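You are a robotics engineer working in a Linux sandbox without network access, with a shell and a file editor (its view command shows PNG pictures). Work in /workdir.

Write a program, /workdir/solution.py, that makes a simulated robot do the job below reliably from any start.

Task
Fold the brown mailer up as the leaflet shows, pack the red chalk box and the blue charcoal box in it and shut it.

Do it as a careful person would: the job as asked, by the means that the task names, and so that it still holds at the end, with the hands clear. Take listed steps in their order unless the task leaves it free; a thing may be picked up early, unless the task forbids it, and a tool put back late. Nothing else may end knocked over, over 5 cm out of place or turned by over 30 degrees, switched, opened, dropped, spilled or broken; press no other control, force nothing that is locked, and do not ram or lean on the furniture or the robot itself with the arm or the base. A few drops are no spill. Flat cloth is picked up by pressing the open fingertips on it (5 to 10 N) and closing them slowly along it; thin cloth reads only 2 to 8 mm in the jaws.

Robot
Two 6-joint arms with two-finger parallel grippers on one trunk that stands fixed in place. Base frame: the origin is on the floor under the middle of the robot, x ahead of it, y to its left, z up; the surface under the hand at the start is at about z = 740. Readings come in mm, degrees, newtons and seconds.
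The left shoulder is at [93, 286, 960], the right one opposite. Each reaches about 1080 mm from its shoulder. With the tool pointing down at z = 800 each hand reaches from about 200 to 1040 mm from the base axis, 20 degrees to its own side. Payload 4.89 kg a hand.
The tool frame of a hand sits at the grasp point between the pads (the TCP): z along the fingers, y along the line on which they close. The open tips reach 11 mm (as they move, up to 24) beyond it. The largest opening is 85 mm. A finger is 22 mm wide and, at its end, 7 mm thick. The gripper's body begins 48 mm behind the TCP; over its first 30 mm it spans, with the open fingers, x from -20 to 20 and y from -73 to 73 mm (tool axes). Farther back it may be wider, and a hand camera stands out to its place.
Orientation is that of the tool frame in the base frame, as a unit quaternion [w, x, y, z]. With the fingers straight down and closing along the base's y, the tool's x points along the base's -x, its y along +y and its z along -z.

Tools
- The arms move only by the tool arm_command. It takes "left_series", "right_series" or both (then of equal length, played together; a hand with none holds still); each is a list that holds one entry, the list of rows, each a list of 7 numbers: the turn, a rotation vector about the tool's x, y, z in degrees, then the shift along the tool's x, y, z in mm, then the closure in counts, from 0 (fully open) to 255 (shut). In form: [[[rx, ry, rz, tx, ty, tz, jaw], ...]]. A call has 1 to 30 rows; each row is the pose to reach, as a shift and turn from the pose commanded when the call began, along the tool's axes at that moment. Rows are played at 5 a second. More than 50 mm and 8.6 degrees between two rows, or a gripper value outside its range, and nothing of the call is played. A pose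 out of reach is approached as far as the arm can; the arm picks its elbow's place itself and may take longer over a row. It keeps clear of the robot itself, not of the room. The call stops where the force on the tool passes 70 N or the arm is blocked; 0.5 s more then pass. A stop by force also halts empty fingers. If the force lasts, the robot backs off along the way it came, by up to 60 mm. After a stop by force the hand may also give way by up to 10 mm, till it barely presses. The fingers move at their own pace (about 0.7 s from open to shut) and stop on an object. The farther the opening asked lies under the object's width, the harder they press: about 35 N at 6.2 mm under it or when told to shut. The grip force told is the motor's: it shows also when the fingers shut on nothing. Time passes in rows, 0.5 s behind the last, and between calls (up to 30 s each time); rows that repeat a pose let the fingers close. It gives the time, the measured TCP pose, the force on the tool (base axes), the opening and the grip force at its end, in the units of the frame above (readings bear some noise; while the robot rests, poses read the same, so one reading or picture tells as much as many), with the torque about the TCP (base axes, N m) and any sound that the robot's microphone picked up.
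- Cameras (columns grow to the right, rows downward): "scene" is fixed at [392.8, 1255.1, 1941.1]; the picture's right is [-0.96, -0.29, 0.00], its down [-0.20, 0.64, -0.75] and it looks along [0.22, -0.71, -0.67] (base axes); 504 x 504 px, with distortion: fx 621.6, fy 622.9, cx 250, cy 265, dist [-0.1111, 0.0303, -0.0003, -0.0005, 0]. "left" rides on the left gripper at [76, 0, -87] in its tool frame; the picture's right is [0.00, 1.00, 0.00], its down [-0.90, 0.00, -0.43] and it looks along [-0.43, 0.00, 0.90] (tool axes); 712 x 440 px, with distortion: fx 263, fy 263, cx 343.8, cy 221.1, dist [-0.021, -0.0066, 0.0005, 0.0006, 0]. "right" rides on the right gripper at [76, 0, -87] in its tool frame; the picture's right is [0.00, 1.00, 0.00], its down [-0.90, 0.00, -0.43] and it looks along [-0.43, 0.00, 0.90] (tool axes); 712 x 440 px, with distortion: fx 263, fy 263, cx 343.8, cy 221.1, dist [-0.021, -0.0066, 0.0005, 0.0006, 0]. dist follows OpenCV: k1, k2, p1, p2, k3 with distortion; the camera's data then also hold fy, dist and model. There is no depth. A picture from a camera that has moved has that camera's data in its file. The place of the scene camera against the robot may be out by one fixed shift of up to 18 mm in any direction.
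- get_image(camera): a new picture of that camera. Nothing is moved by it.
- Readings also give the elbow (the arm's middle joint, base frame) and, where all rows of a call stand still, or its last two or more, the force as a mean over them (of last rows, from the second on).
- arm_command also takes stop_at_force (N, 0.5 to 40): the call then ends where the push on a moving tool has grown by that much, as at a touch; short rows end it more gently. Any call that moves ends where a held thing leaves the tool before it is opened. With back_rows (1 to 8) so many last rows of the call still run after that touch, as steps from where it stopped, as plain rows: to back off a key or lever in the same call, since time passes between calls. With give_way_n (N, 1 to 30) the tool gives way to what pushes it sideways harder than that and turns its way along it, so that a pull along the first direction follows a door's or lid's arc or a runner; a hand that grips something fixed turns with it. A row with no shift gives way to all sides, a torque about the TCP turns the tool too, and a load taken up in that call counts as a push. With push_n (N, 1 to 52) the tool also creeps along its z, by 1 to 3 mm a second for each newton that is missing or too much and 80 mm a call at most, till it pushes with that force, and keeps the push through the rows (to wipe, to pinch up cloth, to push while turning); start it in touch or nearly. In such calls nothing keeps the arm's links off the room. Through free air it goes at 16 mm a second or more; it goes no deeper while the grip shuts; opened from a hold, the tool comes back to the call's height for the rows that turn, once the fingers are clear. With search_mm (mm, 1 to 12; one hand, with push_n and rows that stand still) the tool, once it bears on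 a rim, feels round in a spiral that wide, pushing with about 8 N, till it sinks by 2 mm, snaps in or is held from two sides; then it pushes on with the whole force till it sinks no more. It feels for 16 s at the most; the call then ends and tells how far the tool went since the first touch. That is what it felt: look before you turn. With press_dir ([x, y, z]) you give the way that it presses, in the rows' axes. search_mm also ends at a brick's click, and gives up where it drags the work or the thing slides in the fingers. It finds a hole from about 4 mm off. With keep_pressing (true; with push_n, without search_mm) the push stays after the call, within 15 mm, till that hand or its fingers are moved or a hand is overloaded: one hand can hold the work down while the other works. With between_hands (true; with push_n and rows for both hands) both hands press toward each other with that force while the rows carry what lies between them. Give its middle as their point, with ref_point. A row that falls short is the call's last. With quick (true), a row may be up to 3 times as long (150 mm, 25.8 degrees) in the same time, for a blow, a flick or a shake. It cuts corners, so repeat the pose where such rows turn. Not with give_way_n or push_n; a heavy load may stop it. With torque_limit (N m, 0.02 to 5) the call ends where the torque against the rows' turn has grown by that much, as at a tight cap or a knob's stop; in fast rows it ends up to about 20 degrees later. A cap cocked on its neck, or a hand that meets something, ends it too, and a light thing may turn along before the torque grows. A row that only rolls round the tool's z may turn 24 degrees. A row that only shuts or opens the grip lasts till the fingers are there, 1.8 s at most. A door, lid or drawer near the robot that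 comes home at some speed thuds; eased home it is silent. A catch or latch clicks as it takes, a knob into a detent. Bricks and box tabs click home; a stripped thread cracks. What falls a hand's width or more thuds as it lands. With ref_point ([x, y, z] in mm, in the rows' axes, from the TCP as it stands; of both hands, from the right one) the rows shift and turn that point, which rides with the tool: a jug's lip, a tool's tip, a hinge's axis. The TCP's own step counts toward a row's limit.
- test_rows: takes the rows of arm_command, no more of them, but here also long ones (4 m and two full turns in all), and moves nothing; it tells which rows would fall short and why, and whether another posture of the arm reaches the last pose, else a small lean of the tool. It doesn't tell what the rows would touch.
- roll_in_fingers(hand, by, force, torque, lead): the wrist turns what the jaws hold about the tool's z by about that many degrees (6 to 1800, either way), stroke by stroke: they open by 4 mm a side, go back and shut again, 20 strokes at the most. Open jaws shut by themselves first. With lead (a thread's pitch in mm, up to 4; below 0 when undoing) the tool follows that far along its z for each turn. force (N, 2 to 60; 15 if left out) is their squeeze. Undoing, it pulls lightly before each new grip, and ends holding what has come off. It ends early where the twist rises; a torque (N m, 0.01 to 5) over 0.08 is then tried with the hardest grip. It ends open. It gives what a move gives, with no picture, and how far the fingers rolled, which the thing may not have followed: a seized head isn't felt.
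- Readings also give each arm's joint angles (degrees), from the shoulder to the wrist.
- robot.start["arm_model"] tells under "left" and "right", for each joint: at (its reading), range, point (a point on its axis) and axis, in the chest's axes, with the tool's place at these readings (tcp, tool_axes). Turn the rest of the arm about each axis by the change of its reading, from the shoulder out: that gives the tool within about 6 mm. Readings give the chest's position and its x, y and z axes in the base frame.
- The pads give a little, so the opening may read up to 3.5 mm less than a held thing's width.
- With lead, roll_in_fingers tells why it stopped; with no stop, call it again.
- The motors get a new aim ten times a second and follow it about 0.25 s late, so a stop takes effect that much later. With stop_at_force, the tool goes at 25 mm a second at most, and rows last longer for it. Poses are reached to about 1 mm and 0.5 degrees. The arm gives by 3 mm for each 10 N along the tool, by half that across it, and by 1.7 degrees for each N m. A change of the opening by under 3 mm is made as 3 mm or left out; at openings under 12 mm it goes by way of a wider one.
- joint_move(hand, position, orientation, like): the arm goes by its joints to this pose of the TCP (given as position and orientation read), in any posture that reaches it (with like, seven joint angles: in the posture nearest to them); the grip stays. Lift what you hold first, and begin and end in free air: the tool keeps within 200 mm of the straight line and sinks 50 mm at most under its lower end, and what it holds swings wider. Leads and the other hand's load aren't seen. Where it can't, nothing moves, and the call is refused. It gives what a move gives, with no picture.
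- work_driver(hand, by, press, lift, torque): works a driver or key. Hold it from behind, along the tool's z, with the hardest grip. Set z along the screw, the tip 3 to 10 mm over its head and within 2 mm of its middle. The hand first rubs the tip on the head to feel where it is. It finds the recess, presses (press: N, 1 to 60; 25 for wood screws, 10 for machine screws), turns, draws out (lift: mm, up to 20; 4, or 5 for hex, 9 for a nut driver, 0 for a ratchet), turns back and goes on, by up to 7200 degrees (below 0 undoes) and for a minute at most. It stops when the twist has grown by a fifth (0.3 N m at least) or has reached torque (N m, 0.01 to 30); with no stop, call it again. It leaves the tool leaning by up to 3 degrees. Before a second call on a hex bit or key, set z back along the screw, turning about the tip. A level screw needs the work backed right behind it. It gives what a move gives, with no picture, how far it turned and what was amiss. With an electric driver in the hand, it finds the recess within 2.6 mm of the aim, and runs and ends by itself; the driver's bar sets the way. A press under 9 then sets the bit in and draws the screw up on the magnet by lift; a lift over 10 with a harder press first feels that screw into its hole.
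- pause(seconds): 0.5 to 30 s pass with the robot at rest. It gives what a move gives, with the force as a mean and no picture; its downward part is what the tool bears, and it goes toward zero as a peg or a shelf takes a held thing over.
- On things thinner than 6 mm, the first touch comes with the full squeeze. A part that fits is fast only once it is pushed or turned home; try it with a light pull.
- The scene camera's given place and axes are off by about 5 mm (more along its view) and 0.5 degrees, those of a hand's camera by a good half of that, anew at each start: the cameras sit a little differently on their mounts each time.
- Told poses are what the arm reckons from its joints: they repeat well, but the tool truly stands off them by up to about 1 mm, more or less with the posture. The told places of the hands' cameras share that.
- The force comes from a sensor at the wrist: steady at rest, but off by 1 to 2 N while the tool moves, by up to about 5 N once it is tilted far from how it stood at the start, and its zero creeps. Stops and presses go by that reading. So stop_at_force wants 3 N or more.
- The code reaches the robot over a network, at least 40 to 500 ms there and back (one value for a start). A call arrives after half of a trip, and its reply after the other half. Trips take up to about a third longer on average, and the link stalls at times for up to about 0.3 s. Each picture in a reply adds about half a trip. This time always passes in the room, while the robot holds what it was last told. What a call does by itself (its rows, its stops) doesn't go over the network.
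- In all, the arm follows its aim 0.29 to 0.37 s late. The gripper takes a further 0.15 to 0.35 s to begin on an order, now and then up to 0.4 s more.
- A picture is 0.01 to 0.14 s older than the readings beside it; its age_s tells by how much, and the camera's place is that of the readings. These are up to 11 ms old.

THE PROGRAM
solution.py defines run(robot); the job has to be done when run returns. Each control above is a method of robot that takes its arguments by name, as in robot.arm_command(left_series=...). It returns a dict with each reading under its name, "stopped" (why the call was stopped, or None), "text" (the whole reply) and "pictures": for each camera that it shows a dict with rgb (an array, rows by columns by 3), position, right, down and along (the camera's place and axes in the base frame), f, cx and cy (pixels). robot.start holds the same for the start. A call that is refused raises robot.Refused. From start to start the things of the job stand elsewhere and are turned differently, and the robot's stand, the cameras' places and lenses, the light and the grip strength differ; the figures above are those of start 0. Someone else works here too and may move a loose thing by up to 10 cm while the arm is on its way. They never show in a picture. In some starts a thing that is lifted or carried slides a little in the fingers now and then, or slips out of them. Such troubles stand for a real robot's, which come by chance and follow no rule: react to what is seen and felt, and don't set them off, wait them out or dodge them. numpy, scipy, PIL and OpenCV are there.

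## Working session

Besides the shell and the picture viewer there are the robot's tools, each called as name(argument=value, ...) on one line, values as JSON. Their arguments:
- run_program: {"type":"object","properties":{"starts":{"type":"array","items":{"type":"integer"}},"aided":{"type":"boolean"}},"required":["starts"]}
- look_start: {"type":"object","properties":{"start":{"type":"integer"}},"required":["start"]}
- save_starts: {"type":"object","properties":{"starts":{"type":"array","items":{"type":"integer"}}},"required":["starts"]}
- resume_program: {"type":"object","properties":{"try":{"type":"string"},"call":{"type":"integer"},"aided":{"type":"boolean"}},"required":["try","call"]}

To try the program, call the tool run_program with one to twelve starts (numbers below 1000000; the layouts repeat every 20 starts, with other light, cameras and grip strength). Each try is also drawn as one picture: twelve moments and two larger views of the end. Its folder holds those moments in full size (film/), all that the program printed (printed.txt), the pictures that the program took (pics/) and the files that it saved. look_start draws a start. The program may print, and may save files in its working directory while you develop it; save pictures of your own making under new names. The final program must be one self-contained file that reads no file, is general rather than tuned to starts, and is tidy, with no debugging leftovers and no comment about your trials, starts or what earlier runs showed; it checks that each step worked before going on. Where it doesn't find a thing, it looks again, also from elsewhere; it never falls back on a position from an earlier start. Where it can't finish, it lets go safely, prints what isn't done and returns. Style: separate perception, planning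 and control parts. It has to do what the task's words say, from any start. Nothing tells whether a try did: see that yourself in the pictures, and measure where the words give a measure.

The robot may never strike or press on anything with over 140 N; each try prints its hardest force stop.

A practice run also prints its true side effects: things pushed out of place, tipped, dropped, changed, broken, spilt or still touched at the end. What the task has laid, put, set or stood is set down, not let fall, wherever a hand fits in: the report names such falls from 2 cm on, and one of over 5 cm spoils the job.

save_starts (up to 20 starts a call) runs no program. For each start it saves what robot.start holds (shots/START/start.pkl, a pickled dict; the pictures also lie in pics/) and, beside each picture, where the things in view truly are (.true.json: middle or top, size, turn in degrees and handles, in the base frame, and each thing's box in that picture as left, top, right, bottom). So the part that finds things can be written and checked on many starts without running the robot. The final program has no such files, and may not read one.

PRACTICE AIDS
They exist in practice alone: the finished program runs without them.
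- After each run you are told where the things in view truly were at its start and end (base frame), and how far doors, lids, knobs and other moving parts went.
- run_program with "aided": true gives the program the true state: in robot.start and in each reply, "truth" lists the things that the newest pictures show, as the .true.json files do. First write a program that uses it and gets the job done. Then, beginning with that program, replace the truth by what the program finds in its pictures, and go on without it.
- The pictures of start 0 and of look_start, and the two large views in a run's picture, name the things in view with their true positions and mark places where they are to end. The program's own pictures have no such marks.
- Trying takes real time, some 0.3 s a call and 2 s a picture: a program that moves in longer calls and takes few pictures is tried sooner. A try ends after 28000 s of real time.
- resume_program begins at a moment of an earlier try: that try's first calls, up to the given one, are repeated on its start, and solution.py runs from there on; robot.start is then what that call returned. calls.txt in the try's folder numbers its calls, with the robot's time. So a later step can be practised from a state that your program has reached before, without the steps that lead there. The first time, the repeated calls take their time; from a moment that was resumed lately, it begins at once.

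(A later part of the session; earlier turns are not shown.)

```bash
cd /workdir && cat src/a_model.py src/c_plan.py
```

```text
"""Fold a roll-end mailer, pack two boxes in it and shut it.

The flat blank is slid to the table's front edge, where a finger gets under its
panels. Card springs back, so each crease is bent well past a right angle while
the other hand holds the work. Lengths are in mm, angles in degrees, forces in N.

Parts: model, perception, planning, control, and the job that ties them together.
"""
import re
from contextlib import contextmanager, suppress
from itertools import product
from typing import NamedTuple

import cv2
import numpy as np
from scipy.ndimage import map_coordinates
from scipy.optimize import least_squares, minimize
from scipy.spatial.transform import Rotation


# =============================================================================
# Model: frames, the mailer, the boxes and the gripper
# =============================================================================

def vec(*values):
    return np.array(values, float)


def unit(v):
    return v / np.linalg.norm(v)


def polar(angle, radius=1.0):
    return radius * vec(np.cos(np.radians(angle)), np.sin(np.radians(angle)))


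def bearing(v):
    return float(np.degrees(np.arctan2(v[1], v[0])))


def wrap(angle, period=360.0):
    return (angle + period / 2) % period - period / 2


def turn(axis, angle):
    return Rotation.from_rotvec(np.asarray(axis, float) * angle, degrees=True).as_matrix()


def ramp(keys, count):
    """Evenly spread rows along the straight pieces between the key rows."""
    keys = np.array(keys, float)
    at = np.linspace(0, len(keys) - 1, count)
    return np.column_stack([np.interp(at, np.arange(len(keys)), column) for column in keys.T])


X, Y, Z = np.eye(3)
RIGHT, LEFT = 1, -1
SIDE_NAME = {RIGHT: "right", LEFT: "left"}


class Pose(NamedTuple):
    """A hand: the point midway between its fingertips, its tool axes and its opening."""
    tip: np.ndarray
    axes: np.ndarray
    gap: float = 0.0

    @property
    def tcp(self):
        return np.asarray(self.tip) - self.axes[:, 2] * finger_reach(self.gap)

    def shifted(self, *by):
        return self._replace(tip=np.asarray(self.tip) + by)

    def opened(self, gap):
        return self._replace(gap=gap)


class Frame(NamedTuple):
    """Where a thing lies. A mailer's frame is under the middle of its base, with x to the
    right and y toward the lid. With side LEFT the frame is mirrored in x, so that one plan
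    serves both hands."""
    origin: np.ndarray
    yaw: float
    side: int = RIGHT

    @property
    def matrix(self):
        return turn(Z, self.yaw) * (self.side, 1, 1)

    def to_base(self, points):
        return np.asarray(points) @ self.matrix.T + self.origin

    def to_local(self, points):
        return (np.asarray(points) - self.origin) @ self.matrix

    def pose_to_base(self, pose):
        axes = self.matrix @ pose.axes * (1, self.side, 1)
        return Pose(self.to_base(pose.tip), axes, pose.gap)

    def pose_to_local(self, pose):
        axes = self.matrix.T @ pose.axes * (1, self.side, 1)
        return Pose(self.to_local(pose.tip), axes, pose.gap)

    def shifted(self, *by):
        return self._replace(origin=self.to_base(by))

    def seen_by(self, side):
        return self._replace(side=side)


class Panel(NamedTuple):
    """A piece of the flat blank, which folds up about the line through pivot along axis."""
    parent: str
    pivot: tuple
    axis: tuple
    outline: list


class Box(NamedTuple):
    name: str
    length: float
    width: float
    height: float
    colour: tuple           # mixes of red, green and blue that are all high on it


def rectangle(x0, x1, y0, y1):
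    return [(x0, y0), (x1, y0), (x1, y1), (x0, y1)]


TABLE_HEIGHT = 740.0        # roughly; it is measured by touch
CARD = 3.0                  # thickness
HALF_DEPTH = 51.5           # hinges of the front and back wall
EAR_HINGE, SIDE_HINGE, TOP_HINGE, WING_HINGE = 85.0, 88.0, 146.3, 77.0
WALL_HEIGHT, LID_DEPTH = 58.0, 99.5
SIDE_WALL_X = 84.6          # middle of a finished double wall
SIDE_WALL_THICKNESS = 9.6
NOOK = (132.5, 52.9)        # inside corner of the outline between an ear and a side panel


def mailer_panels():
    ear = [(85, 54), (128.5, 54), (132.5, 58), (132.5, 91), (108, 105.7), (85, 107)]
    wing = [(77, 111), (87.5, 113.4), (97, 119.3), (107, 128.5), (125, 153.5), (125, 185.2),
            (77, 202.2)]
    tuck = [(-71, 209), (71, 209), (71, 240), (65, 255), (50, 261), (-50, 261), (-65, 255),
            (-71, 240)]
    inner = [(153.1, -48.5), (209.3, -45.5), (209.3, 45.5), (153.1, 48.5)]
    panels = {
        "base": Panel("", (0, 0), (1, 0), rectangle(-88, 88, -51.5, 51.5)),
        "front wall": Panel("base", (0, -51.5), (-1, 0), rectangle(-85, 85, -109.4, -51.5)),
        "back wall": Panel("base", (0, 51.5), (1, 0), rectangle(-85, 85, 51.5, 109.5)),
        "lid": Panel("back wall", (0, 109.5), (1, 0), rectangle(-77, 77, 109.5, 209)),
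        "tuck flap": Panel("lid", (0, 209), (1, 0), tuck),
    }
    for side, word in SIDE_NAME.items():
        for name, parent, hinge, outline in (
                ("front ear", "front wall", EAR_HINGE, [(x, -y) for x, y in ear]),
                ("back ear", "back wall", EAR_HINGE, ear),
                ("lid wing", "lid", WING_HINGE, wing),
                ("outer wall", "base", SIDE_HINGE, rectangle(88, 146.3, -52.9, 52.9)),
                ("wall top", f"{word} outer wall", TOP_HINGE,
                 rectangle(146.3, 153.1, -48.9, 48.9)),
                ("inner wall", f"{word} wall top", 153.1, inner)):
            panels[f"{word} {name}"] = Panel(parent, (side * hinge, 0), (0, -side),
                                             [(side * x, y) for x, y in outline])
    return panels


PANELS = mailer_panels()
BLUE = Box("blue charcoal box", 110.0, 35.0, 17.0, ((-1, 0, 1), (0, -1.5, 1.5)))
RED = Box("red chalk box", 85.0, 45.0, 17.0, ((1, -2, 1), (1, 0, -1)))


def folded_panels(angles):
    """The corners of each panel's middle plane in the mailer's frame, at these fold angles."""
    placed, corners = {"": (np.eye(3), vec(0, 0, CARD / 2))}, {}
    for name, panel in PANELS.items():
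        axes, origin = placed[panel.parent]
        fold, pivot = turn((*panel.axis, 0), angles.get(name, 0)), vec(*panel.pivot, 0)
        placed[name] = axes, origin = axes @ fold, axes @ (pivot - fold @ pivot) + origin
        corners[name] = np.array(panel.outline) @ axes[:, :2].T + origin
    return corners


def box_corners(box):
    foot = rectangle(-box.length / 2, box.length / 2, -box.width / 2, box.width / 2)
    return np.array([(x, y, z) for z in (0, box.height) for x, y in foot])


FULL_GAP = 85.0
FINGER_HALF_WIDTH, FINGER_THICKNESS = 11.0, 7.0


def finger_reach(gap):
    """How far the tips stand beyond the TCP; they swing on a parallel linkage."""
    return np.sqrt(57.5 ** 2 - (gap / 2 - 5.7) ** 2) - 33.5
# =============================================================================
# Planning: poses and paths, for the right hand in the mailer's frame unless told
# =============================================================================

def aim(azimuth, elevation, camera):
    """Tool axes for fingers that come from the right (azimuth 0) or the front (90)."""
    level, height = polar(elevation)
    z = -vec(*polar(-azimuth, level), height)
    x = unit(camera - z * (camera @ z))
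    return np.column_stack([x, np.cross(z, x), z])


UPRIGHT = aim(0, 90, -Y)                    # closes along x
ACROSS = aim(0, 90, X)                      # closes along y
SLANT = aim(0, 45, -Y)
ROD = aim(50, 25, -Z)
PINCH = turn(X, 27) @ UPRIGHT               # leans away from the lid
THUMB = turn(Z, -22) @ aim(0, 26, -Y)       # the edge of its tip lies aslant across a side wall
HOLD = turn(Y, 18) @ turn(X, 14) @ UPRIGHT @ turn(Z, -33)

DOWN = aim(0, 90, -X)                       # in the base frame

REST = Pose((200, -60, 150), SLANT)
VIEW = Pose((10, -10, 225), ACROSS, FULL_GAP)
WALL_GRIP = Pose((SIDE_WALL_X, -6, 26), PINCH, 7)
WALL_HOLD = Pose((SIDE_WALL_X, -18, 44), turn(X, 36) @ UPRIGHT, 7)     # leaves the tray free
FRONT_GRIP = Pose((40, -52, 42), ACROSS, 1)
LOOSE_FRONT_GRIP = Pose((0, -55, 28), turn(X, 8) @ ACROSS, 1)          # while the wall leans out
ABOVE_WALL = Pose((SIDE_WALL_X, -50, 120), PINCH, 32)
OVERHANG_AT = 17.0          # the middle of the base lies so far behind the table's edge
TRAY_SHIFT = 62.0           # and so much farther once the side walls are up


def extent(axes, direction):
    """How far the shut tips stand out from their middle along a direction."""
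    return (FINGER_HALF_WIDTH * abs(axes[:, 0] @ direction)
            + FINGER_THICKNESS * abs(axes[:, 1] @ direction))


def against(point, normal, axes):
    """Shut tips that bear on the card at a point of its middle plane."""
    return Pose(vec(*point) + vec(*normal) * (CARD / 2 + extent(axes, vec(*normal))), axes)


def over_spot(x, y, axes, height=12):
    return Pose((x, y, extent(axes, Z) + height), axes)


# --- Clearing the table and placing the blank (base frame) ---

def vantage_points(side):
    """Poses from which a hand's camera sees its half of the table past the fingers."""
    return [Pose((x, -side * y, TABLE_HEIGHT + z), aim(180, 80, -X), FULL_GAP)
            for x, y, z in ((650, 190, 390), (700, 360, 300), (760, 150, 330), (560, 260, 300))]


def same_place(one, other, distance, angle, period=360):
    return (np.linalg.norm((one.origin - other.origin)[:2]) < distance
            and abs(wrap(one.yaw - other.yaw, period)) < angle)


def footprint(points):
    return cv2.convexHull(np.float32(points[:, :2]))


def blank_footprint(blank):
    return footprint(blank.to_base(np.vstack(list(folded_panels({}).values()))))


def box_rim(box, place):
    corners = place.to_base(box_corners(box)[:4])
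    return ramp([*corners, corners[0]], 17)


def clearance(points, footprints):
    return min(-cv2.pointPolygonTest(shape, (float(p[0]), float(p[1])), True)
               for shape in footprints for p in points)


def probing_lane(side, blank, boxes):
    """The x to start from and a y on this side where a finger can feel for the table's edge."""
    shapes = [blank_footprint(blank), *(footprint(box_rim(*item)) for item in boxes.items())]
    nearest = float(shapes[0][..., 0].min())
    lanes = [ramp([(nearest - 80, -side * y), (nearest + 90, -side * y)], 12)
             for y in (340, 380, 300, 420, 260)]
    return max(lanes, key=lambda lane: min(clearance(lane, shapes), 50))[0]


def blank_route(blank, goal):
    """Frames on the way to the goal: toward the edge, round, and out over the edge."""
    twist = wrap(goal.yaw - blank.yaw)
    x, y, _ = goal.to_local(blank.origin)
    depth = np.clip(y, 10, 55)
    keys = [(x, y, 0), (x / 2, depth, twist / 10), (0, depth, twist), (0, 0, twist)]
    route = [blank]
    for start, end in zip(keys, keys[1:]):
        count = int(max(np.abs(np.subtract(end, start)) / (7, 7, 2.5))) + 2
        route += [Frame(goal.to_base((x, y, 0)), blank.yaw + angle)
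                  for x, y, angle in ramp([start, end], count)[1:]]
    return route


def working_room(route, work):
    """What the blank sweeps on its route and where the hands come down to the table."""
    middle = [(x * side, y, 0) for x, y in ((245, -30), (245, 190), (140, 290))
              for side in (RIGHT, LEFT)]
    lane = [(x, y, 0) for x, y in rectangle(200, 310, 145, 195)]
    return [*map(blank_footprint, route), footprint(work.to_base(middle)),
            footprint(work.to_base(lane))]


def parking_place(box, side, work, taken):
    places = [Frame(work.to_base((side * x, 85, 0)), work.yaw + 90) for x in range(300, 440, 10)]
    return max(places, key=lambda place: min(clearance(box_rim(box, place), taken), 35))


def box_grasp(box, place, side, depth):
    """Open fingers round a box, so deep below its top, the wrist near the middle of its range."""
    yaw = side * (45 + wrap(side * place.yaw - 45, 180))
    return Pose(place.to_base((0, 0, box.height - depth)), aim(0, 90, vec(*-polar(yaw), 0)),
                box.width + 28)


def carry_path(start, goal):
    """Low over the table, and turning only once the box is away from its neighbours."""
    lifted = start.shifted(0, 0, 18)
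    middle = lifted._replace(tip=(lifted.tip + (*goal.tip[:2], lifted.tip[2])) / 2)
    return [lifted, middle, goal._replace(tip=vec(*goal.tip[:2], lifted.tip[2])), goal]


ARM_AXIS, UPRIGHT_REACH, WRIST_TO_TIP = (60, 420), 895.0, 266.0


class Clamp:
    """One finger of each open hand in opposite nooks of the blank, which leaves it no way to go.
    The hands are tipped a little, so that their other fingers pass over the card."""

    def __init__(self, route, work):
        self.route, self.work = route, work
        middle = route[len(route) // 2].yaw
        self.right_end = 1 if wrap(middle) < 0 else -1
        self.diagonal = 1 if wrap(middle + 90, 180) < 0 else -1
        self.camera = X * self.right_end * self.diagonal

    def pose(self, side, blank, play=0.0, lift=0.0):
        """The tips brush the table, except where they cross its edge; they lean to reach far."""
        end = side * self.right_end
        back = end * self.diagonal
        pad = vec(end * (NOOK[0] + FINGER_HALF_WIDTH + play + 0.5), back * (NOOK[1] + play), 0)
        from_edge = abs(self.work.to_local(blank.to_base(pad))[1] + OVERHANG_AT)
        height = np.interp(from_edge, (16, 26), (0.9, 0.0)) + lift
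        reach = np.linalg.norm(blank.to_base(pad * (1, 0, 0))[:2] - vec(*ARM_AXIS) * (1, -side))
        lean = np.degrees(np.arcsin(np.clip((reach - UPRIGHT_REACH) / WRIST_TO_TIP * 1.2, 0, 0.5)))
        tilt = turn(Y, -end * lean) @ turn(X, -back * 6)
        tip = pad - tilt[:, 1] * back * FULL_GAP / 2
        tip += Z * (height + FINGER_HALF_WIDTH * abs(tilt[2, 0]))
        return blank.pose_to_base(Pose(tip, tilt @ aim(0, 90, self.camera), FULL_GAP))

    def reached(self, right_hand):
        """The frame of the route that goes with this pose of the right hand."""
        return min(self.route,
                   key=lambda blank: np.linalg.norm(self.pose(RIGHT, blank).tip - right_hand.tip))


def first_stage(route):
    """As much of a route as the wrists can follow without taking hold anew."""
    return [frame for frame in route if abs(frame.yaw - route[0].yaw) < 100]


# --- Folding ---

class Stroke(NamedTuple):
    """The way to a panel, the push that bends it, and the way out as it springs back."""
    approach: list
    bend: list
    leave: list
    speed: float = 40.0


class Hold(NamedTuple):
    """The way to a spot where the work is pressed down, the first step off it, and the way out."""
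    approach: list
    force: float
    step_off: tuple
    leave: list


SEESAW = aim(90, 18, -Z)
UNDER_WING = aim(0, 28, Z)
LEANING = turn(X, 6) @ aim(0, 78, -Y)
ON_PANEL = turn(X, 12) @ ACROSS
LEVEL = aim(0, 20, -Y)

BEFORE_SEESAW = {
    LEFT: [Pose((60, -120, 200), SEESAW), over_spot(30, -92, SEESAW, 20)],
    RIGHT: [Pose(tip, UNDER_WING) for tip in ((220, 100, 150), (145, 170, 60), (145, 170, 13))]}
SEESAW_DOWN = over_spot(30, -92, SEESAW, -19)
BELOW_WING = Pose((98, 170, 13), UNDER_WING)

HOLD_FROM_FRONT = Hold([over_spot(30, -92, SEESAW, 30), over_spot(10, 5, SEESAW, 30),
                        over_spot(10, 5, SEESAW)], 38, (0, 0, 40), [Pose((45, -60, 120), SEESAW)])
HOLD_FROM_ABOVE = Hold([Pose(tip, LEANING) for tip in ((28, -25, 100), (28, 18, 40), (28, 28, 14))],
                       35, (0, -8, 30), [Pose((45, -20, 110), LEANING), REST])
HOLD_BASE = Hold([Pose((45, -25, 110), HOLD), Pose((26, 8, 30), HOLD), over_spot(26, 10, HOLD)],
                 30, (5, -5, 40), [Pose((45, -30, 110), HOLD)])
HOLD_FAR_PANEL = Hold([Pose(tip, ON_PANEL) for tip in ((20, -40, 130), (-114, -30, 110),
                                                       (-114, 8, 16))],
                      25, (0, -8, 40), [Pose((-114, -30, 110), ON_PANEL),
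                                        Pose((20, -40, 130), ON_PANEL)])
TO_FAR_WALL = [Pose(tip, THUMB) for tip in ((60, -25, 150), (-20, 22, 115), (-86, 29, 82))]
HOLD_FAR_WALL = Hold([*TO_FAR_WALL, TO_FAR_WALL[-1].shifted(0, 0, -8)],
                     25, (12, 0, 20), TO_FAR_WALL[1::-1])
HOLD_NEAR_WALL = Hold([Pose(tip, LEVEL) for tip in ((125, 0, 100), (84.4, 10, 78), (84.4, 10, 72))],
                      22, (10, 0, 20), [REST])


def back_wall_stroke():
    """A finger under the lid's wing carries lid and back wall up and over."""
    def at(angle):
        y, z = polar(angle, np.interp(angle, (90, 125), (118, 74)))
        x = np.interp(angle, (100, 125), (98, 62))
        return against((x, HALF_DEPTH + y, z + CARD / 2), (0, *polar(angle - 90)), UNDER_WING)

    return Stroke([], [at(a) for a in (*np.linspace(18, 130, 16), *np.linspace(134, 150, 5))],
                  [*map(at, np.linspace(145, 68, 11)), Pose((220, 110, 120), UNDER_WING)])


def front_wall_stroke():
    """From beyond the table's edge the finger takes the wall on its side, then on its tip."""
    def at(angle):
        def ray(a):
            return vec(0, *polar(180 - a))

        slope, overlap = 45 + max(angle - 100, 0) / 2, 10
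        up = ray(slope + 90) * FINGER_HALF_WIDTH
        if angle <= slope:
            tip = ray(angle) * WALL_HEIGHT - ray(slope) * overlap - up
        else:
            tip = ray(angle) * (WALL_HEIGHT - overlap) - up
        tip += vec(50, -HALF_DEPTH, CARD / 2) + ray(angle - 90) * CARD / 2
        return Pose(tip, aim(90, slope, -up))

    start = at(-14)
    return Stroke([start.shifted(100, -10, 120), start.shifted(0, -30, 100),
                   start.shifted(0, -30, 0), start],
                  [at(a) for a in (*np.linspace(-6, 130, 18), *np.linspace(134, 153, 5))],
                  [*map(at, np.linspace(148, 65, 11)), Pose((80, -130, 100), start.axes),
                   Pose((200, -100, 130), start.axes), Pose((200, -100, 110), SLANT)])


def flap_pose(hinge_x, wall_y, height, lever, angle):
    """The finger on a flap with an upright hinge: near edge up to 90 degrees, far edge after."""
    if angle <= 90:
        radius, edge = lever + 5, -FINGER_HALF_WIDTH
    else:
        radius, edge = np.interp(angle, (90, 125), (lever - 17, lever)), FINGER_HALF_WIDTH
    x, y = polar(angle, radius) + polar(angle - 90, CARD / 2)
    return vec(hinge_x + x + 5, wall_y - y - edge, height)


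def ear_stroke(end):
    """For the back ear (end 1) or the front ear (end -1)."""
    def at(angle):
        wall_y = np.interp(angle, (0, 60, 100, 145), (54, 51, 52, 56))
        return Pose(flap_pose(EAR_HINGE, wall_y, 20, 33, angle) * (1, end, 1), SLANT)

    return Stroke([Pose((170, end * 100, 70), SLANT), Pose((125, end * 100, 20), SLANT)],
                  [at(a) for a in np.linspace(0, 148, 15)],
                  [*map(at, np.linspace(148, 90, 4)), Pose((125, end * 25, 30), SLANT),
                   Pose((170, end * 25, 70), SLANT)])


def wing_twist():
    """The gripped wing is turned a little way about its hinge."""
    def at(angle, gap=0):
        x, y = polar(-angle, 24)
        return Pose((WING_HINGE + x, HALF_DEPTH + 2 + y, 112), turn(Z, -angle) @ aim(0, 58, X), gap)

    def back_from(pose):
        return pose.shifted(*-60 * pose.axes[:, 2])

    start, end = at(0, 44), at(20, 30)
    return Stroke([back_from(start).shifted(40, -30, 0), back_from(start), start],
                  [*map(at, np.linspace(0, 45, 9))],
                  [*map(at, (37, 28, 20)), *[end] * 4, back_from(end), Pose((190, 20, 160), SLANT)])


def wing_stroke():
    def at(angle):
        lid_y = np.interp(angle, (0, 30, 100, 145, 165), (54, 50, 53, 57, 58))
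        return Pose(flap_pose(WING_HINGE, lid_y, 103, 36, angle), SLANT)

    return Stroke([Pose(tip, SLANT) for tip in ((190, 20, 130), (170, 85, 120), (123, 85, 103))],
                  [at(a) for a in (*np.linspace(0, 45, 5), *np.linspace(50, 165, 12))],
                  [*map(at, np.linspace(165, 90, 5)), Pose((125, 20, 112), SLANT),
                   Pose((180, 0, 140), SLANT)])


def side_stroke(hinge_x, top):
    """The finger gets under the overhanging front edge of a side panel and lifts it."""
    lever = 42

    def at(angle):
        (x, z), (nx, nz) = polar(angle, lever), polar(angle - 90)
        y = np.interp(angle, (38, 55), (-32, -10))
        return against((hinge_x + x, y, z + CARD / 2), (nx, 0, nz), ROD)

    x = hinge_x + lever
    return Stroke([Pose((200, -75, 90), SLANT), Pose((x + 15, -75, 60), ROD),
                   Pose((x + 10, -70, -24), ROD), Pose((x, -32, -24), ROD)],
                  [at(a) for a in np.linspace(0, top, 13)],
                  [*map(at, np.linspace(top - 10, 45, 5)), Pose((x + 25, -70, 30), ROD),
                   Pose((210, -70, 70), SLANT), REST], speed=12)


def nudge_path():
    """Folding the ears drags the long walls outward; a push on each brings it back."""
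    return [Pose(tip, SLANT) for tip in (
        (170, 95, 110), (110, 95, 110), (110, 57.5, 110), (110, 85, 110), (170, 85, 110),
        (170, -90, 90), (70, -90, 48), (70, -64.5, 48), (70, -90, 48), (180, -90, 100))]


def astride_side(inner, outer):
    """Open jaws round a side wall, from the (x, z) of the inner and of the outer tip."""
    (x, z), across = np.add(inner, outer) / 2, np.subtract(outer, inner)
    return Pose((x, WALL_GRIP.tip[1], z), turn(Y, -bearing(across)) @ PINCH,
                np.linalg.norm(across))


def roll_legs():
    """Legs (poses, speed) in which the outer finger stands the outer wall up and the inner one
    turns the inner wall down. The last one rises, so that the tab doesn't jam on the base."""
    def plough(x, z):
        return astride_side((x - 47, z + 17), (x, z))

    return [([plough(220, 120), plough(215, 62)], 30),
            ([plough(130, 62), plough(108, 52), plough(90, 47)], 10),
            ([astride_side((47, 42), (90, 32)), astride_side((56, 21), (90, 16))], 3),
            ([astride_side((68, 20), (90, 18)), astride_side((77, 25), (90, 25))], 1.5)]


# --- The lid: its angle is 0 upright and 90 shut; points are (y, z) ---

OPEN_LID = -34.0            # where it rests once the tuck flap is folded
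AJAR_LID = 56.0             # and where it springs back to if the flap has stayed outside


def lid_point(lid, along=LID_DEPTH, lift=0.0):
    return (vec(HALF_DEPTH + CARD / 2, WALL_HEIGHT + CARD / 2) + polar(90 + lid, along)
            + polar(lid, lift))


def tuck_point(lid, tuck, along, lift=0.0):
    return lid_point(lid) + polar(90 + lid + tuck, along) + polar(lid + tuck, lift)


def tuck_grip(lid, tuck):
    return Pose((10, *tuck_point(lid, tuck, 26)), turn(X, lid + tuck) @ ACROSS)


def tuck_stroke():
    """The gripped flap is turned forward while the lid is bent back out of the way."""
    start, end = tuck_grip(-1, 0).opened(50), tuck_grip(-37, 80).opened(30)
    return Stroke([Pose((180, 0, 240), SLANT), start.shifted(0, 0, 55), start],
                  [tuck_grip(*a) for a in ramp([(0, 0), (-68, 140)], 22)],
                  [tuck_grip(*a) for a in ramp([(-68, 140), (-37, 80)], 8)]
                  + [end] * 5 + [end.shifted(*-70 * end.axes[:, 2]), Pose((150, -30, 240), ACROSS)])


def astride_lid(rear, front):
    across = rear - front
    return Pose((0, *(rear + front) / 2), turn(X, bearing(across)) @ ACROSS,
                np.linalg.norm(across))


def behind_lid(rear, lean):
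    return astride_lid(rear, rear - polar(lean, FULL_GAP - 1))


def lid_swing():
    """The rear finger brings the lid forward: first the pad on its top, then the tip on it."""
    def pad_on_top(angle, room=0):
        return behind_lid(lid_point(angle, lift=CARD / 2) + (room, -16), 0)

    def tip_on_lid(angle):
        along = np.interp(angle, (0, 45), (83, 72))
        return behind_lid(lid_point(angle, along, CARD / 2), np.interp(angle, (10, 45), (0, 15)))

    start = pad_on_top(OPEN_LID, room=16)
    return ([start._replace(tip=(60, 20, 215)), start.shifted(0, 0, 70), start],
            [*map(pad_on_top, np.linspace(OPEN_LID, 0, 6)),
             *map(tip_on_lid, np.linspace(5, 45, 8))])


def lid_tucking(start):
    """The front finger swings up round the flap's edge, folds the flap in till it clears the front
    wall, and gives it up once it is inside, while the rear finger takes the lid down."""
    keys = np.vstack([ramp([(46, 25, 46), (46, 50, 40), (47, 72, 36), (49, 92, 34),
                            (52, 110, 32)], 21), ramp([(54, 110, 32), (68, 110, 28)], 8)])
    keys[:, 0] = np.maximum(keys[:, 0], start)
    rising = [behind_lid(lid_point(keys[0, 0], 70, CARD / 2), lean) for lean in range(15, -31, -5)]
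    steering = [astride_lid(lid_point(lid, 70, CARD / 2), tuck_point(lid, flap, at, CARD / 2))
                for lid, flap, at in keys]
    lowering = [astride_lid(lid_point(lid, along, CARD / 2), vec(y, z))
                for lid, along, y, z in ramp([(68, 70, -42, 68), (74, 72, -50, 68),
                                              (79, 75, -62, 68), (83, 79, -72, 66),
                                              (89, 84, -80, 60)], 20)]
    return rising + steering + lowering


# --- Packing ---

GRIP_DEPTH = 10.0           # a box is held by its top, since the knuckles stay above the walls
CARRY_HEIGHT = 88.0


class Slot(NamedTuple):
    """Where in the tray a box is let go (the fingertips' place), and the y at which it ends."""
    tip: tuple
    y: float


def slot_for(box, first):
    """The first box goes in at the middle and is pushed to the back, the other in front of it.
    Both keep a little away from the hand that holds the tray."""
    inside = HALF_DEPTH - CARD / 2
    if first:
        return Slot((6, 0, 14), inside - box.width / 2)
    y = -inside + 16.5 + box.width / 2
    return Slot((13, y, CARD + box.height + 1.5), y)


def way_over_wall(slot, gap):
    """From beside the tray to above the slot, in front of the lid's wing."""
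    return [Pose((*at, CARRY_HEIGHT), ACROSS, gap) for at in ((185, -20), (60, -12), slot.tip[:2])]


def in_tray(y, z, x=8):
    """Shut fingers, which lean back where their knuckles come near the front wall."""
    return Pose((x, y, z), turn(X, min(y, 0) / 4) @ ACROSS)


def way_off_wall(gap):
    """A box that leans on the wall from inside is taken by its end, drawn out and laid down."""
    return [Pose((x, -14, z), aim(0, 55, X), gap)
            for x, z in ((68, 67), (130, 155), (280, 120), (290, 85), (370, 16))]


def between_walls(place, tray):
    x, y, _ = tray.to_local(place.origin)
    return abs(x) < SIDE_WALL_X and abs(y) < HALF_DEPTH


def lies_in_tray(box, place, tray, front=-46):
    """Whether a box is inside, clear of where the lid's wings and the tuck flap go."""
    x, y, _ = tray.to_local(place.to_base(box_corners(box))).T
    return np.abs(x).max() < 71 and y.min() > front and y.max() < 58
```

```bash
cd /workdir && cat src/d_control.py dev.py t.py lg.sh ed.py
```

```text
# =============================================================================
# Control: the arms
# =============================================================================

class Unfinished(Exception):
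    """The job can't go on."""


class Blocked(Unfinished):
    """An arm was stopped by something that it met."""


class Slipped(Exception):
    """The carried box has left the fingers."""


TRIES = 3


def attempt(what, action, tries=TRIES):
    """Repeat an action until it tells that it has worked."""
    if not any(action() for _ in range(tries)):
        raise Unfinished(f"could not {what}")


class Hand:
    """One arm. Poses are given in self.frame, or in the base frame where base is set."""
    SETTING_ROWS = 16

    def __init__(self, arms, side):
        self.arms, self.side, self.name = arms, side, SIDE_NAME[side]
        self.frame = Frame(vec(0, 0, 0), 0.0)
        self.carrying = self.pressing = None
        self.gap = self.width
        self.sync()

    def reading(self, what):
        return self.arms.reply[f"{self.name}_{what}"]

    @property
    def width(self):
        return self.reading("width")

    @property
    def force(self):
        return np.array(self.reading("ft_force"))

    @property
    def base_pose(self):
        return Pose(self.tcp + self.axes[:, 2] * finger_reach(self.gap), self.axes, self.gap)

    @property
    def pose(self):
        return self.frame.pose_to_local(self.base_pose)

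    @property
    def touch_point(self):
        """Where the fingertips truly are, which under load is not where they were sent."""
        return self.reading("position") + self.axes[:, 2] * finger_reach(self.gap)

    def sync(self):
        """Take the commanded pose from the readings, allowing for the give of the arm."""
        w, x, y, z = self.reading("orientation")
        self.axes = Rotation.from_quat((x, y, z, w)).as_matrix()
        self.tcp = np.array(self.reading("position"))
        if np.linalg.norm(self.force) > 3:
            self.tcp -= self.axes @ (self.axes.T @ self.force * (0.15, 0.15, 0.3))

    def rows(self, goals, speed=40.0):
        """Steps (tcp, axes, gap) through these goals, of at most speed mm each."""
        tcp, axes, steps = self.tcp, self.axes, []
        twist = np.clip(0.6 * speed, 1.5, 8)
        for goal_tcp, goal_axes, gap in goals:
            swing = Rotation.from_matrix(axes.T @ goal_axes).as_rotvec(degrees=True)
            count = int(np.ceil(max(np.linalg.norm(goal_tcp - tcp) / speed,
                                    np.linalg.norm(swing) / twist, 1) - 1e-6))
            steps += [(tcp + (goal_tcp - tcp) * share, axes @ turn(swing, share), gap)
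                      for share in np.arange(1, count + 1) / count]
            tcp, axes = goal_tcp, goal_axes
        return steps

    def plan(self, poses, base=False, dwell=0, **pace):
        poses = poses if base else map(self.frame.pose_to_base, poses)
        steps = self.rows([(pose.tcp, pose.axes, pose.gap) for pose in poses], **pace)
        return steps + steps[-1:] * dwell

    def move(self, *poses, **how):
        self.arms.play({self: self.plan(poses, **how)})

    def grip(self, gap, dwell=5):
        self.arms.play({self: [(self.tcp, self.axes, gap)] * dwell})

    def resting_force(self, dwell=6):
        """The mean force while the hand stands still."""
        self.grip(self.gap, dwell)
        return np.array(self.reading("mean force"))

    def feel(self, pose, force, speed=5.0, base=False):
        """Move until something pushes back; tells whether something did."""
        return self.arms.play({self: self.plan([pose], base, speed=speed)}, stop_at_force=force)

    def probe(self, pose, speed):
        """Where something firm stands on the way to a pose (base frame). The force is unsteady
        in motion, so a touch counts only if it comes again at the same place."""
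        last = None
        while self.feel(pose, force=4, speed=speed, base=True):
            if last is not None and np.linalg.norm(self.touch_point - last) < 2:
                return self.touch_point
            last = self.touch_point
        raise Unfinished("the table is not felt")

    def press(self, force, dwell=10, slide=()):
        """Press down, slide through any poses, and keep pressing until this hand is moved."""
        steps = [(self.tcp, self.axes, self.gap)] * dwell + self.plan(slide, speed=3)
        self.arms.play({self: steps}, push_n=force, keep_pressing=True,
                       press_dir=[float(v) for v in -self.axes[2]])

    def steady(self):
        """Take up the pose or the press again that a jolt has made this hand give up."""
        pose = self.base_pose
        self.sync()
        if self.pressing:
            self.press(self.pressing)
        else:
            self.move(pose, base=True, speed=3)

    def drag(self, *by):
        """Take along what lies under the fingertips."""
        self.press(5, dwell=6, slide=[self.pose.shifted(*by)])

    def back_off(self, *by, speed=40.0):
        """Leave a touch or a press, after which the commanded pose is known again."""
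        self.move(self.pose.shifted(*by), speed=speed, dwell=1)
        self.sync()

    @contextmanager
    def holding(self, hold):
        def found():
            self.move(hold.approach[-1], speed=20, dwell=1)
            free = self.force
            self.press(hold.force)
            if (self.force - free)[2] > hold.force / 2:
                return True
            self.back_off(*hold.step_off)

        self.move(*hold.approach[:-1], speed=30)
        attempt(f"hold the mailer down with the {self.name} hand", found)
        yield
        self.back_off(*hold.step_off)
        self.move(*hold.leave)

    def stroke(self, stroke, free=None):
        """Bend a panel and wait for its crease to set; gives the force with which it sprang."""
        if stroke.approach:
            self.move(*stroke.approach, dwell=3)
        free = self.resting_force() if free is None else free
        self.move(*stroke.bend, speed=stroke.speed)
        spring = (self.resting_force(self.SETTING_ROWS) - free) @ self.frame.matrix
        self.move(*stroke.leave)
        return spring

    def picture(self):
        return self.arms.picture(self.name)


class Arms:
    """Plays the steps of one hand or both, and keeps the newest readings."""
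    MOST_ROWS = 30

    def __init__(self, robot):
        self.robot, self.reply = robot, robot.start
        self.clicks = 0
        self.hands = {side: Hand(self, side) for side in (RIGHT, LEFT)}

    def picture(self, camera):
        return Picture(self.robot.get_image(camera=camera)["pictures"][camera])

    def move_both(self, poses, **how):
        """Move each side through the poses that the function gives for it."""
        self.play({hand: hand.plan(poses(side), **how) for side, hand in self.hands.items()})

    def feel_both(self, poses, force, base=False):
        return self.play({hand: hand.plan(poses(side), base, speed=4)
                          for side, hand in self.hands.items()}, stop_at_force=force)

    def play(self, steps, **options):
        """Tells whether the move ended at an expected touch."""
        restarts, guard = 0, {}
        while any(steps.values()):
            count = min(self.MOST_ROWS, max(map(len, steps.values())))
            batch = {hand: (rows + rows[-1:] * count or [(hand.tcp, hand.axes, hand.gap)] * count)
                     [:count] for hand, rows in steps.items()}
            stop = self.send(batch, options or guard)
            if not stop:
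                steps = {hand: rows[count:] for hand, rows in steps.items()}
                continue
            if "stop_at_force" in options and "as was asked" in stop:
                return True
            if "left the tool" in stop and restarts < 8:
                # Card that slides between the fingers is also told as a lost thing.
                if any(hand.carrying for hand in steps):
                    raise Slipped
                restarts += 1
            elif "passed its limit" in stop and len(steps) == 1 and not guard:
                # After one jolt the work is held anew, and the move is finished by feel.
                guard = {"stop_at_force": 25}
                self.hands[-next(iter(steps)).side].steady()
            else:
                raise Blocked(f"an arm was stopped ({self.reply['stopped']})")
            row = re.search(r"row (\d+)", stop)
            done = int(row.group(1)) - 1 if row else 0
            steps = {hand: hand.rows(rows[done:]) for hand, rows in steps.items()}
        return False

    def send(self, batch, options):
        series = {f"{hand.name}_series": [[self.row(hand, *step) for step in rows]]
                  for hand, rows in batch.items()}
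        self.reply = self.robot.arm_command(**series, **options)
        self.clicks += "click" in str(self.reply.get("heard"))
        stop = self.reply["stopped"] and self.reply["text"]
        short = "out of reach" in self.reply["text"]
        for hand, rows in batch.items():
            hand.tcp, hand.axes, hand.gap = rows[-1]
            hand.pressing = options.get("push_n")
            if stop or short or "push_n" in options:
                hand.sync()
        if short:
            raise Unfinished("a pose is out of reach")
        return stop

    @staticmethod
    def row(hand, tcp, axes, gap):
        swing = Rotation.from_matrix(hand.axes.T @ axes).as_rotvec(degrees=True)
        closure = 255 if gap <= 0 else max(0, (85.2 - gap) * 3)
        return [float(v) for v in (*swing, *hand.axes.T @ (tcp - hand.tcp), closure)]
"""dev wrapper: logging, optional truth stubs"""
import sys,pickle,importlib,traceback,numpy as np
sys.path.insert(0,'/workdir')
import mailer as M
np.set_printoptions(precision=1,suppress=True,linewidth=200)
SHORT={'front wall':'F','back wall':'B','lid':'lid','tuck flap':'tuck'}
for w,c in(('right','r'),('left','l')):
    SHORT.update({f'{w} front ear':c+'fe',f'{w} back ear':c+'be',f'{w} lid wing':c+'wing',f'{w} outer wall':c+'out',f'{w} wall top':c+'top',f'{w} inner wall':c+'in'})
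class Spy:
    def __init__(s,robot,n=0):
        s.r=robot; s.start=robot.start; s.Refused=robot.Refused; s.n=n; s.T={}; s.old={}; s.job=None; s.step=''; s.pics=[]; s.f=open('log.txt','w'); s.pos={}
        s.absorb(robot.start)
    def log(s,*a): print(*a,file=s.f,flush=True)
    def absorb(s,r):
        t=r.get('truth') or []
        if isinstance(t,dict): t=t['things']
        for x in t: s.T[x['name'].replace('brown mailer ','')]=x
    def state(s):
        new={SHORT[n]:round(x['now']) for n,x in s.T.items() if 'now' in x and n in SHORT}
        w=s.job and s.job.work
        for n,k in(('brown mailer','M'),('blue charcoal box','blue'),('red chalk box','red')):
            x=s.T.get(n)
            if x:
                c=np.array(x['centre']); y=x['yaw']
                if w is not None: c=w.to_local(c); y=M.wrap(y-w.yaw)
                new[k]=(*[int(round(v)) for v in c],int(round(y)),x.get('tilt'))
        d=' '.join(f'{k}={v}'.replace(', ',',') for k,v in sorted(new.items()) if s.old.get(k,0)!=v); s.old=new; return d
    def __getattr__(s,name):
        def call(**kw):
            fr=[f for f in traceback.extract_stack() if f.filename.endswith('mailer.py') and f.name not in('play','send','move','<genexpr>','<lambda>','attempt','<listcomp>','picture','run')]
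            tag='.'.join(f.name for f in fr[-2:])
            r=getattr(s.r,name)(**kw); s.n+=1; s.absorb(r)
            hs=[h for h in('left','right') if h+'_series' in kw]
            o=' '.join(f"{h[0]}:F{np.array(r[h+'_ft_force'])} w{r[h+'_width']} g{r[h+'_gripper_force']}" for h in hs)
            ex=[l[:110] for l in r['text'].split('\n') if not l.startswith(('time','chest','left_','right_','left joints','right joints'))] if hs else [str(kw)]
            s.log(f"#{s.n} t{r.get('time')} {tag} {o} | {s.state()}",' '.join(ex)[:300])
            if name=='get_image':
                s.pics.append(dict(n=s.n,cam=kw['camera'],tag=tag,step=s.step,truth=dict(s.T),work=s.job.work and tuple(s.job.work),table=s.job.table,data={k:v for k,v in r['pictures'][kw['camera']].items() if k!='rgb'}))
                pickle.dump(s.pics,open('pics.pkl','wb'))
            return r
        return call
def stubs(spy,which):
    fr=lambda x,z:M.Frame(np.array([*x['centre'][:2],z]),x['yaw'])
    if 'blank' in which:
        M.locate_blank=lambda pics,z:fr(spy.T['brown mailer'],z)
        M.blank_still_at=lambda pics,f:M.same_place(fr(spy.T['brown mailer'],0),f,8,3)
    if 'box' in which: M.locate_box=lambda pics,box,z,*a,**k:box.name in spy.T and fr(spy.T[box.name],z) or None
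def run(robot,stub=(),last=None,resume=None,hook=None):
    st=None
    if resume:
        st=pickle.load(open(f'/workdir/runs/{resume[0]}/state.pkl','rb'))[resume[1]]
    spy=Spy(robot,st['n'] if st else 0); stubs(spy,stub)
    job=spy.job=M.Job(spy); states={}; steps=job.steps(); k0=0
    if st:
        k0=resume[1]; job.table=st['table']; job.blank=st['blank']; job.boxes=st['boxes']
        if st['work']: job.work_at(st['work'])
        job.tray_holder=st['holder'] and job.hands[st['holder']]
        for side,(tcp,axes,gap) in st['hands'].items(): h=job.hands[side]; h.tcp,h.axes,h.gap=tcp,axes,gap
        spy.T={**st['T'],**spy.T}
    _s=M.Hand.stroke
    def stroke(h,*a,**k):
        v=_s(h,*a,**k); spy.log(f'   spring {np.linalg.norm(v):.2f} {v}'); return v
    M.Hand.stroke=stroke
    for k,(name,step) in list(enumerate(steps))[k0:last]:
        states[k]=dict(n=spy.n,table=job.table,blank=job.blank,boxes=dict(job.boxes),work=job.work,holder=job.tray_holder and job.tray_holder.side,hands={s:(h.tcp,h.axes,h.gap) for s,h in job.hands.items()},T=dict(spy.T))
        pickle.dump(states,open('state.pkl','wb'))
        spy.step=name; spy.log(f'== {k} {name} (after call {spy.n})')
        try:
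            step()
            if hook: hook(job,k,spy)
        except (M.Unfinished,robot.Refused) as e:
            spy.log('STOPPED',e); print('STOPPED at',k,name,'call',spy.n,str(e)[:300]); job.stand_clear(); break
    spy.old={}; d=spy.state(); spy.log('END',d); print('calls',spy.n,d)
def attach(robot,run,step,n=0,holder=None):
    """a Job at an arbitrary moment of an earlier run (work frame from the start of that step)"""
    st=pickle.load(open(f'/workdir/runs/{run}/state.pkl','rb'))[step]
    spy=Spy(robot,n); job=spy.job=M.Job(spy); job.table=st['table']; job.blank=st['blank']; job.boxes=st['boxes']; job.work_at(st['work'])
    job.tray_holder=job.hands.get(holder or st['holder']); spy.T={**st['T'],**spy.T}
    if n==st['n']:
        for side,(tcp,axes,gap) in st['hands'].items(): h=job.hands[side]; h.tcp,h.axes,h.gap=tcp,axes,gap
    else:
        for h in job.hands.values(): h.gap=0 if h.width<1 else h.width
    _l=spy.log
    def log(*a): _l(*a); print(' '.join(map(str,a)).replace('stopped in row','stop')[:170])
    spy.log=log
    return job,spy
def attach_by_holder(robot,n,side,table=740.4):
    """a Job in a run without state.pkl: the work frame comes from the hand that holds the tray"""
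    spy=Spy(robot,n); job=spy.job=M.Job(spy); h=job.tray_holder=job.hands[side]
    for o in job.hands.values(): o.gap=0 if o.width<4 else o.width
    h.gap=7; P=h.base_pose; f=M.Frame(M.vec(0,0,0),-90.0,side)
    o=P.tip-f.to_base(M.WALL_HOLD.tip); job.table=o[2]; job.work_at(M.Frame(M.vec(o[0],0,o[2]),-90.0)); print('work',o)
    _l=spy.log
    def log(*a): _l(*a); print(' '.join(map(str,a)).replace('stopped in row','stop')[:190])
    spy.log=log; print(spy.state())
    _s=M.Hand.stroke
    def stroke(h,*a,**k):
        v=_s(h,*a,**k); spy.log(f'   spring {np.linalg.norm(v):.2f} {v}'); return v
    M.Hand.stroke=stroke
    return job,spy
def attach_at(robot,n,x,table=740.4,echo=True):
    """a Job in a run without state.pkl, with a given work frame"""
    spy=Spy(robot,n); job=spy.job=M.Job(spy)
    for o in job.hands.values(): o.gap=0 if o.width<4 else o.width
    job.table=table; job.work_at(M.Frame(M.vec(x,0,table),-90.0))
    _l=spy.log
    def log(*a): _l(*a); print(' '.join(map(str,a)).replace('stopped in row','stop')[:200])
    if echo: spy.log=log
    print(spy.state())
    for h in job.hands.values(): print(h.name,h.pose.tip,h.width,h.force)
    _s=M.Hand.stroke
    def stroke(h,*a,**k):
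        v=_s(h,*a,**k); spy.log(f'   spring {np.linalg.norm(v):.2f} {v}'); return v
    M.Hand.stroke=stroke
    return job,spy
import dev
def run(robot): dev.run(robot)
#!/bin/bash
# lg.sh RUN from_step to_step
sed -n "/^== $2 /,/^== ${3:-99} /p" runs/$1/log.txt | sed 's/stopped in row/stop/; s/the force on the tool changed.*/TOUCH/; s/ g[0-9.]* / /g; s/ t[0-9.]* / /; s/  */ /g' | cut -c1-${4:-160}
P,C,J,A,S='src/c_plan.py','src/d_control.py','src/e_job.py','src/a_model.py','src/b_see.py'
def sub(f,a,b):
    s=open(f).read(); assert s.count(a)==1,(f,a,s.count(a)); open(f,'w').write(s.replace(a,b))
def between(f,a,b,new):
    s=open(f).read(); i=s.index(a); j=s.index(b,i) if b else len(s); open(f,'w').write(s[:i]+new+s[j:])
```

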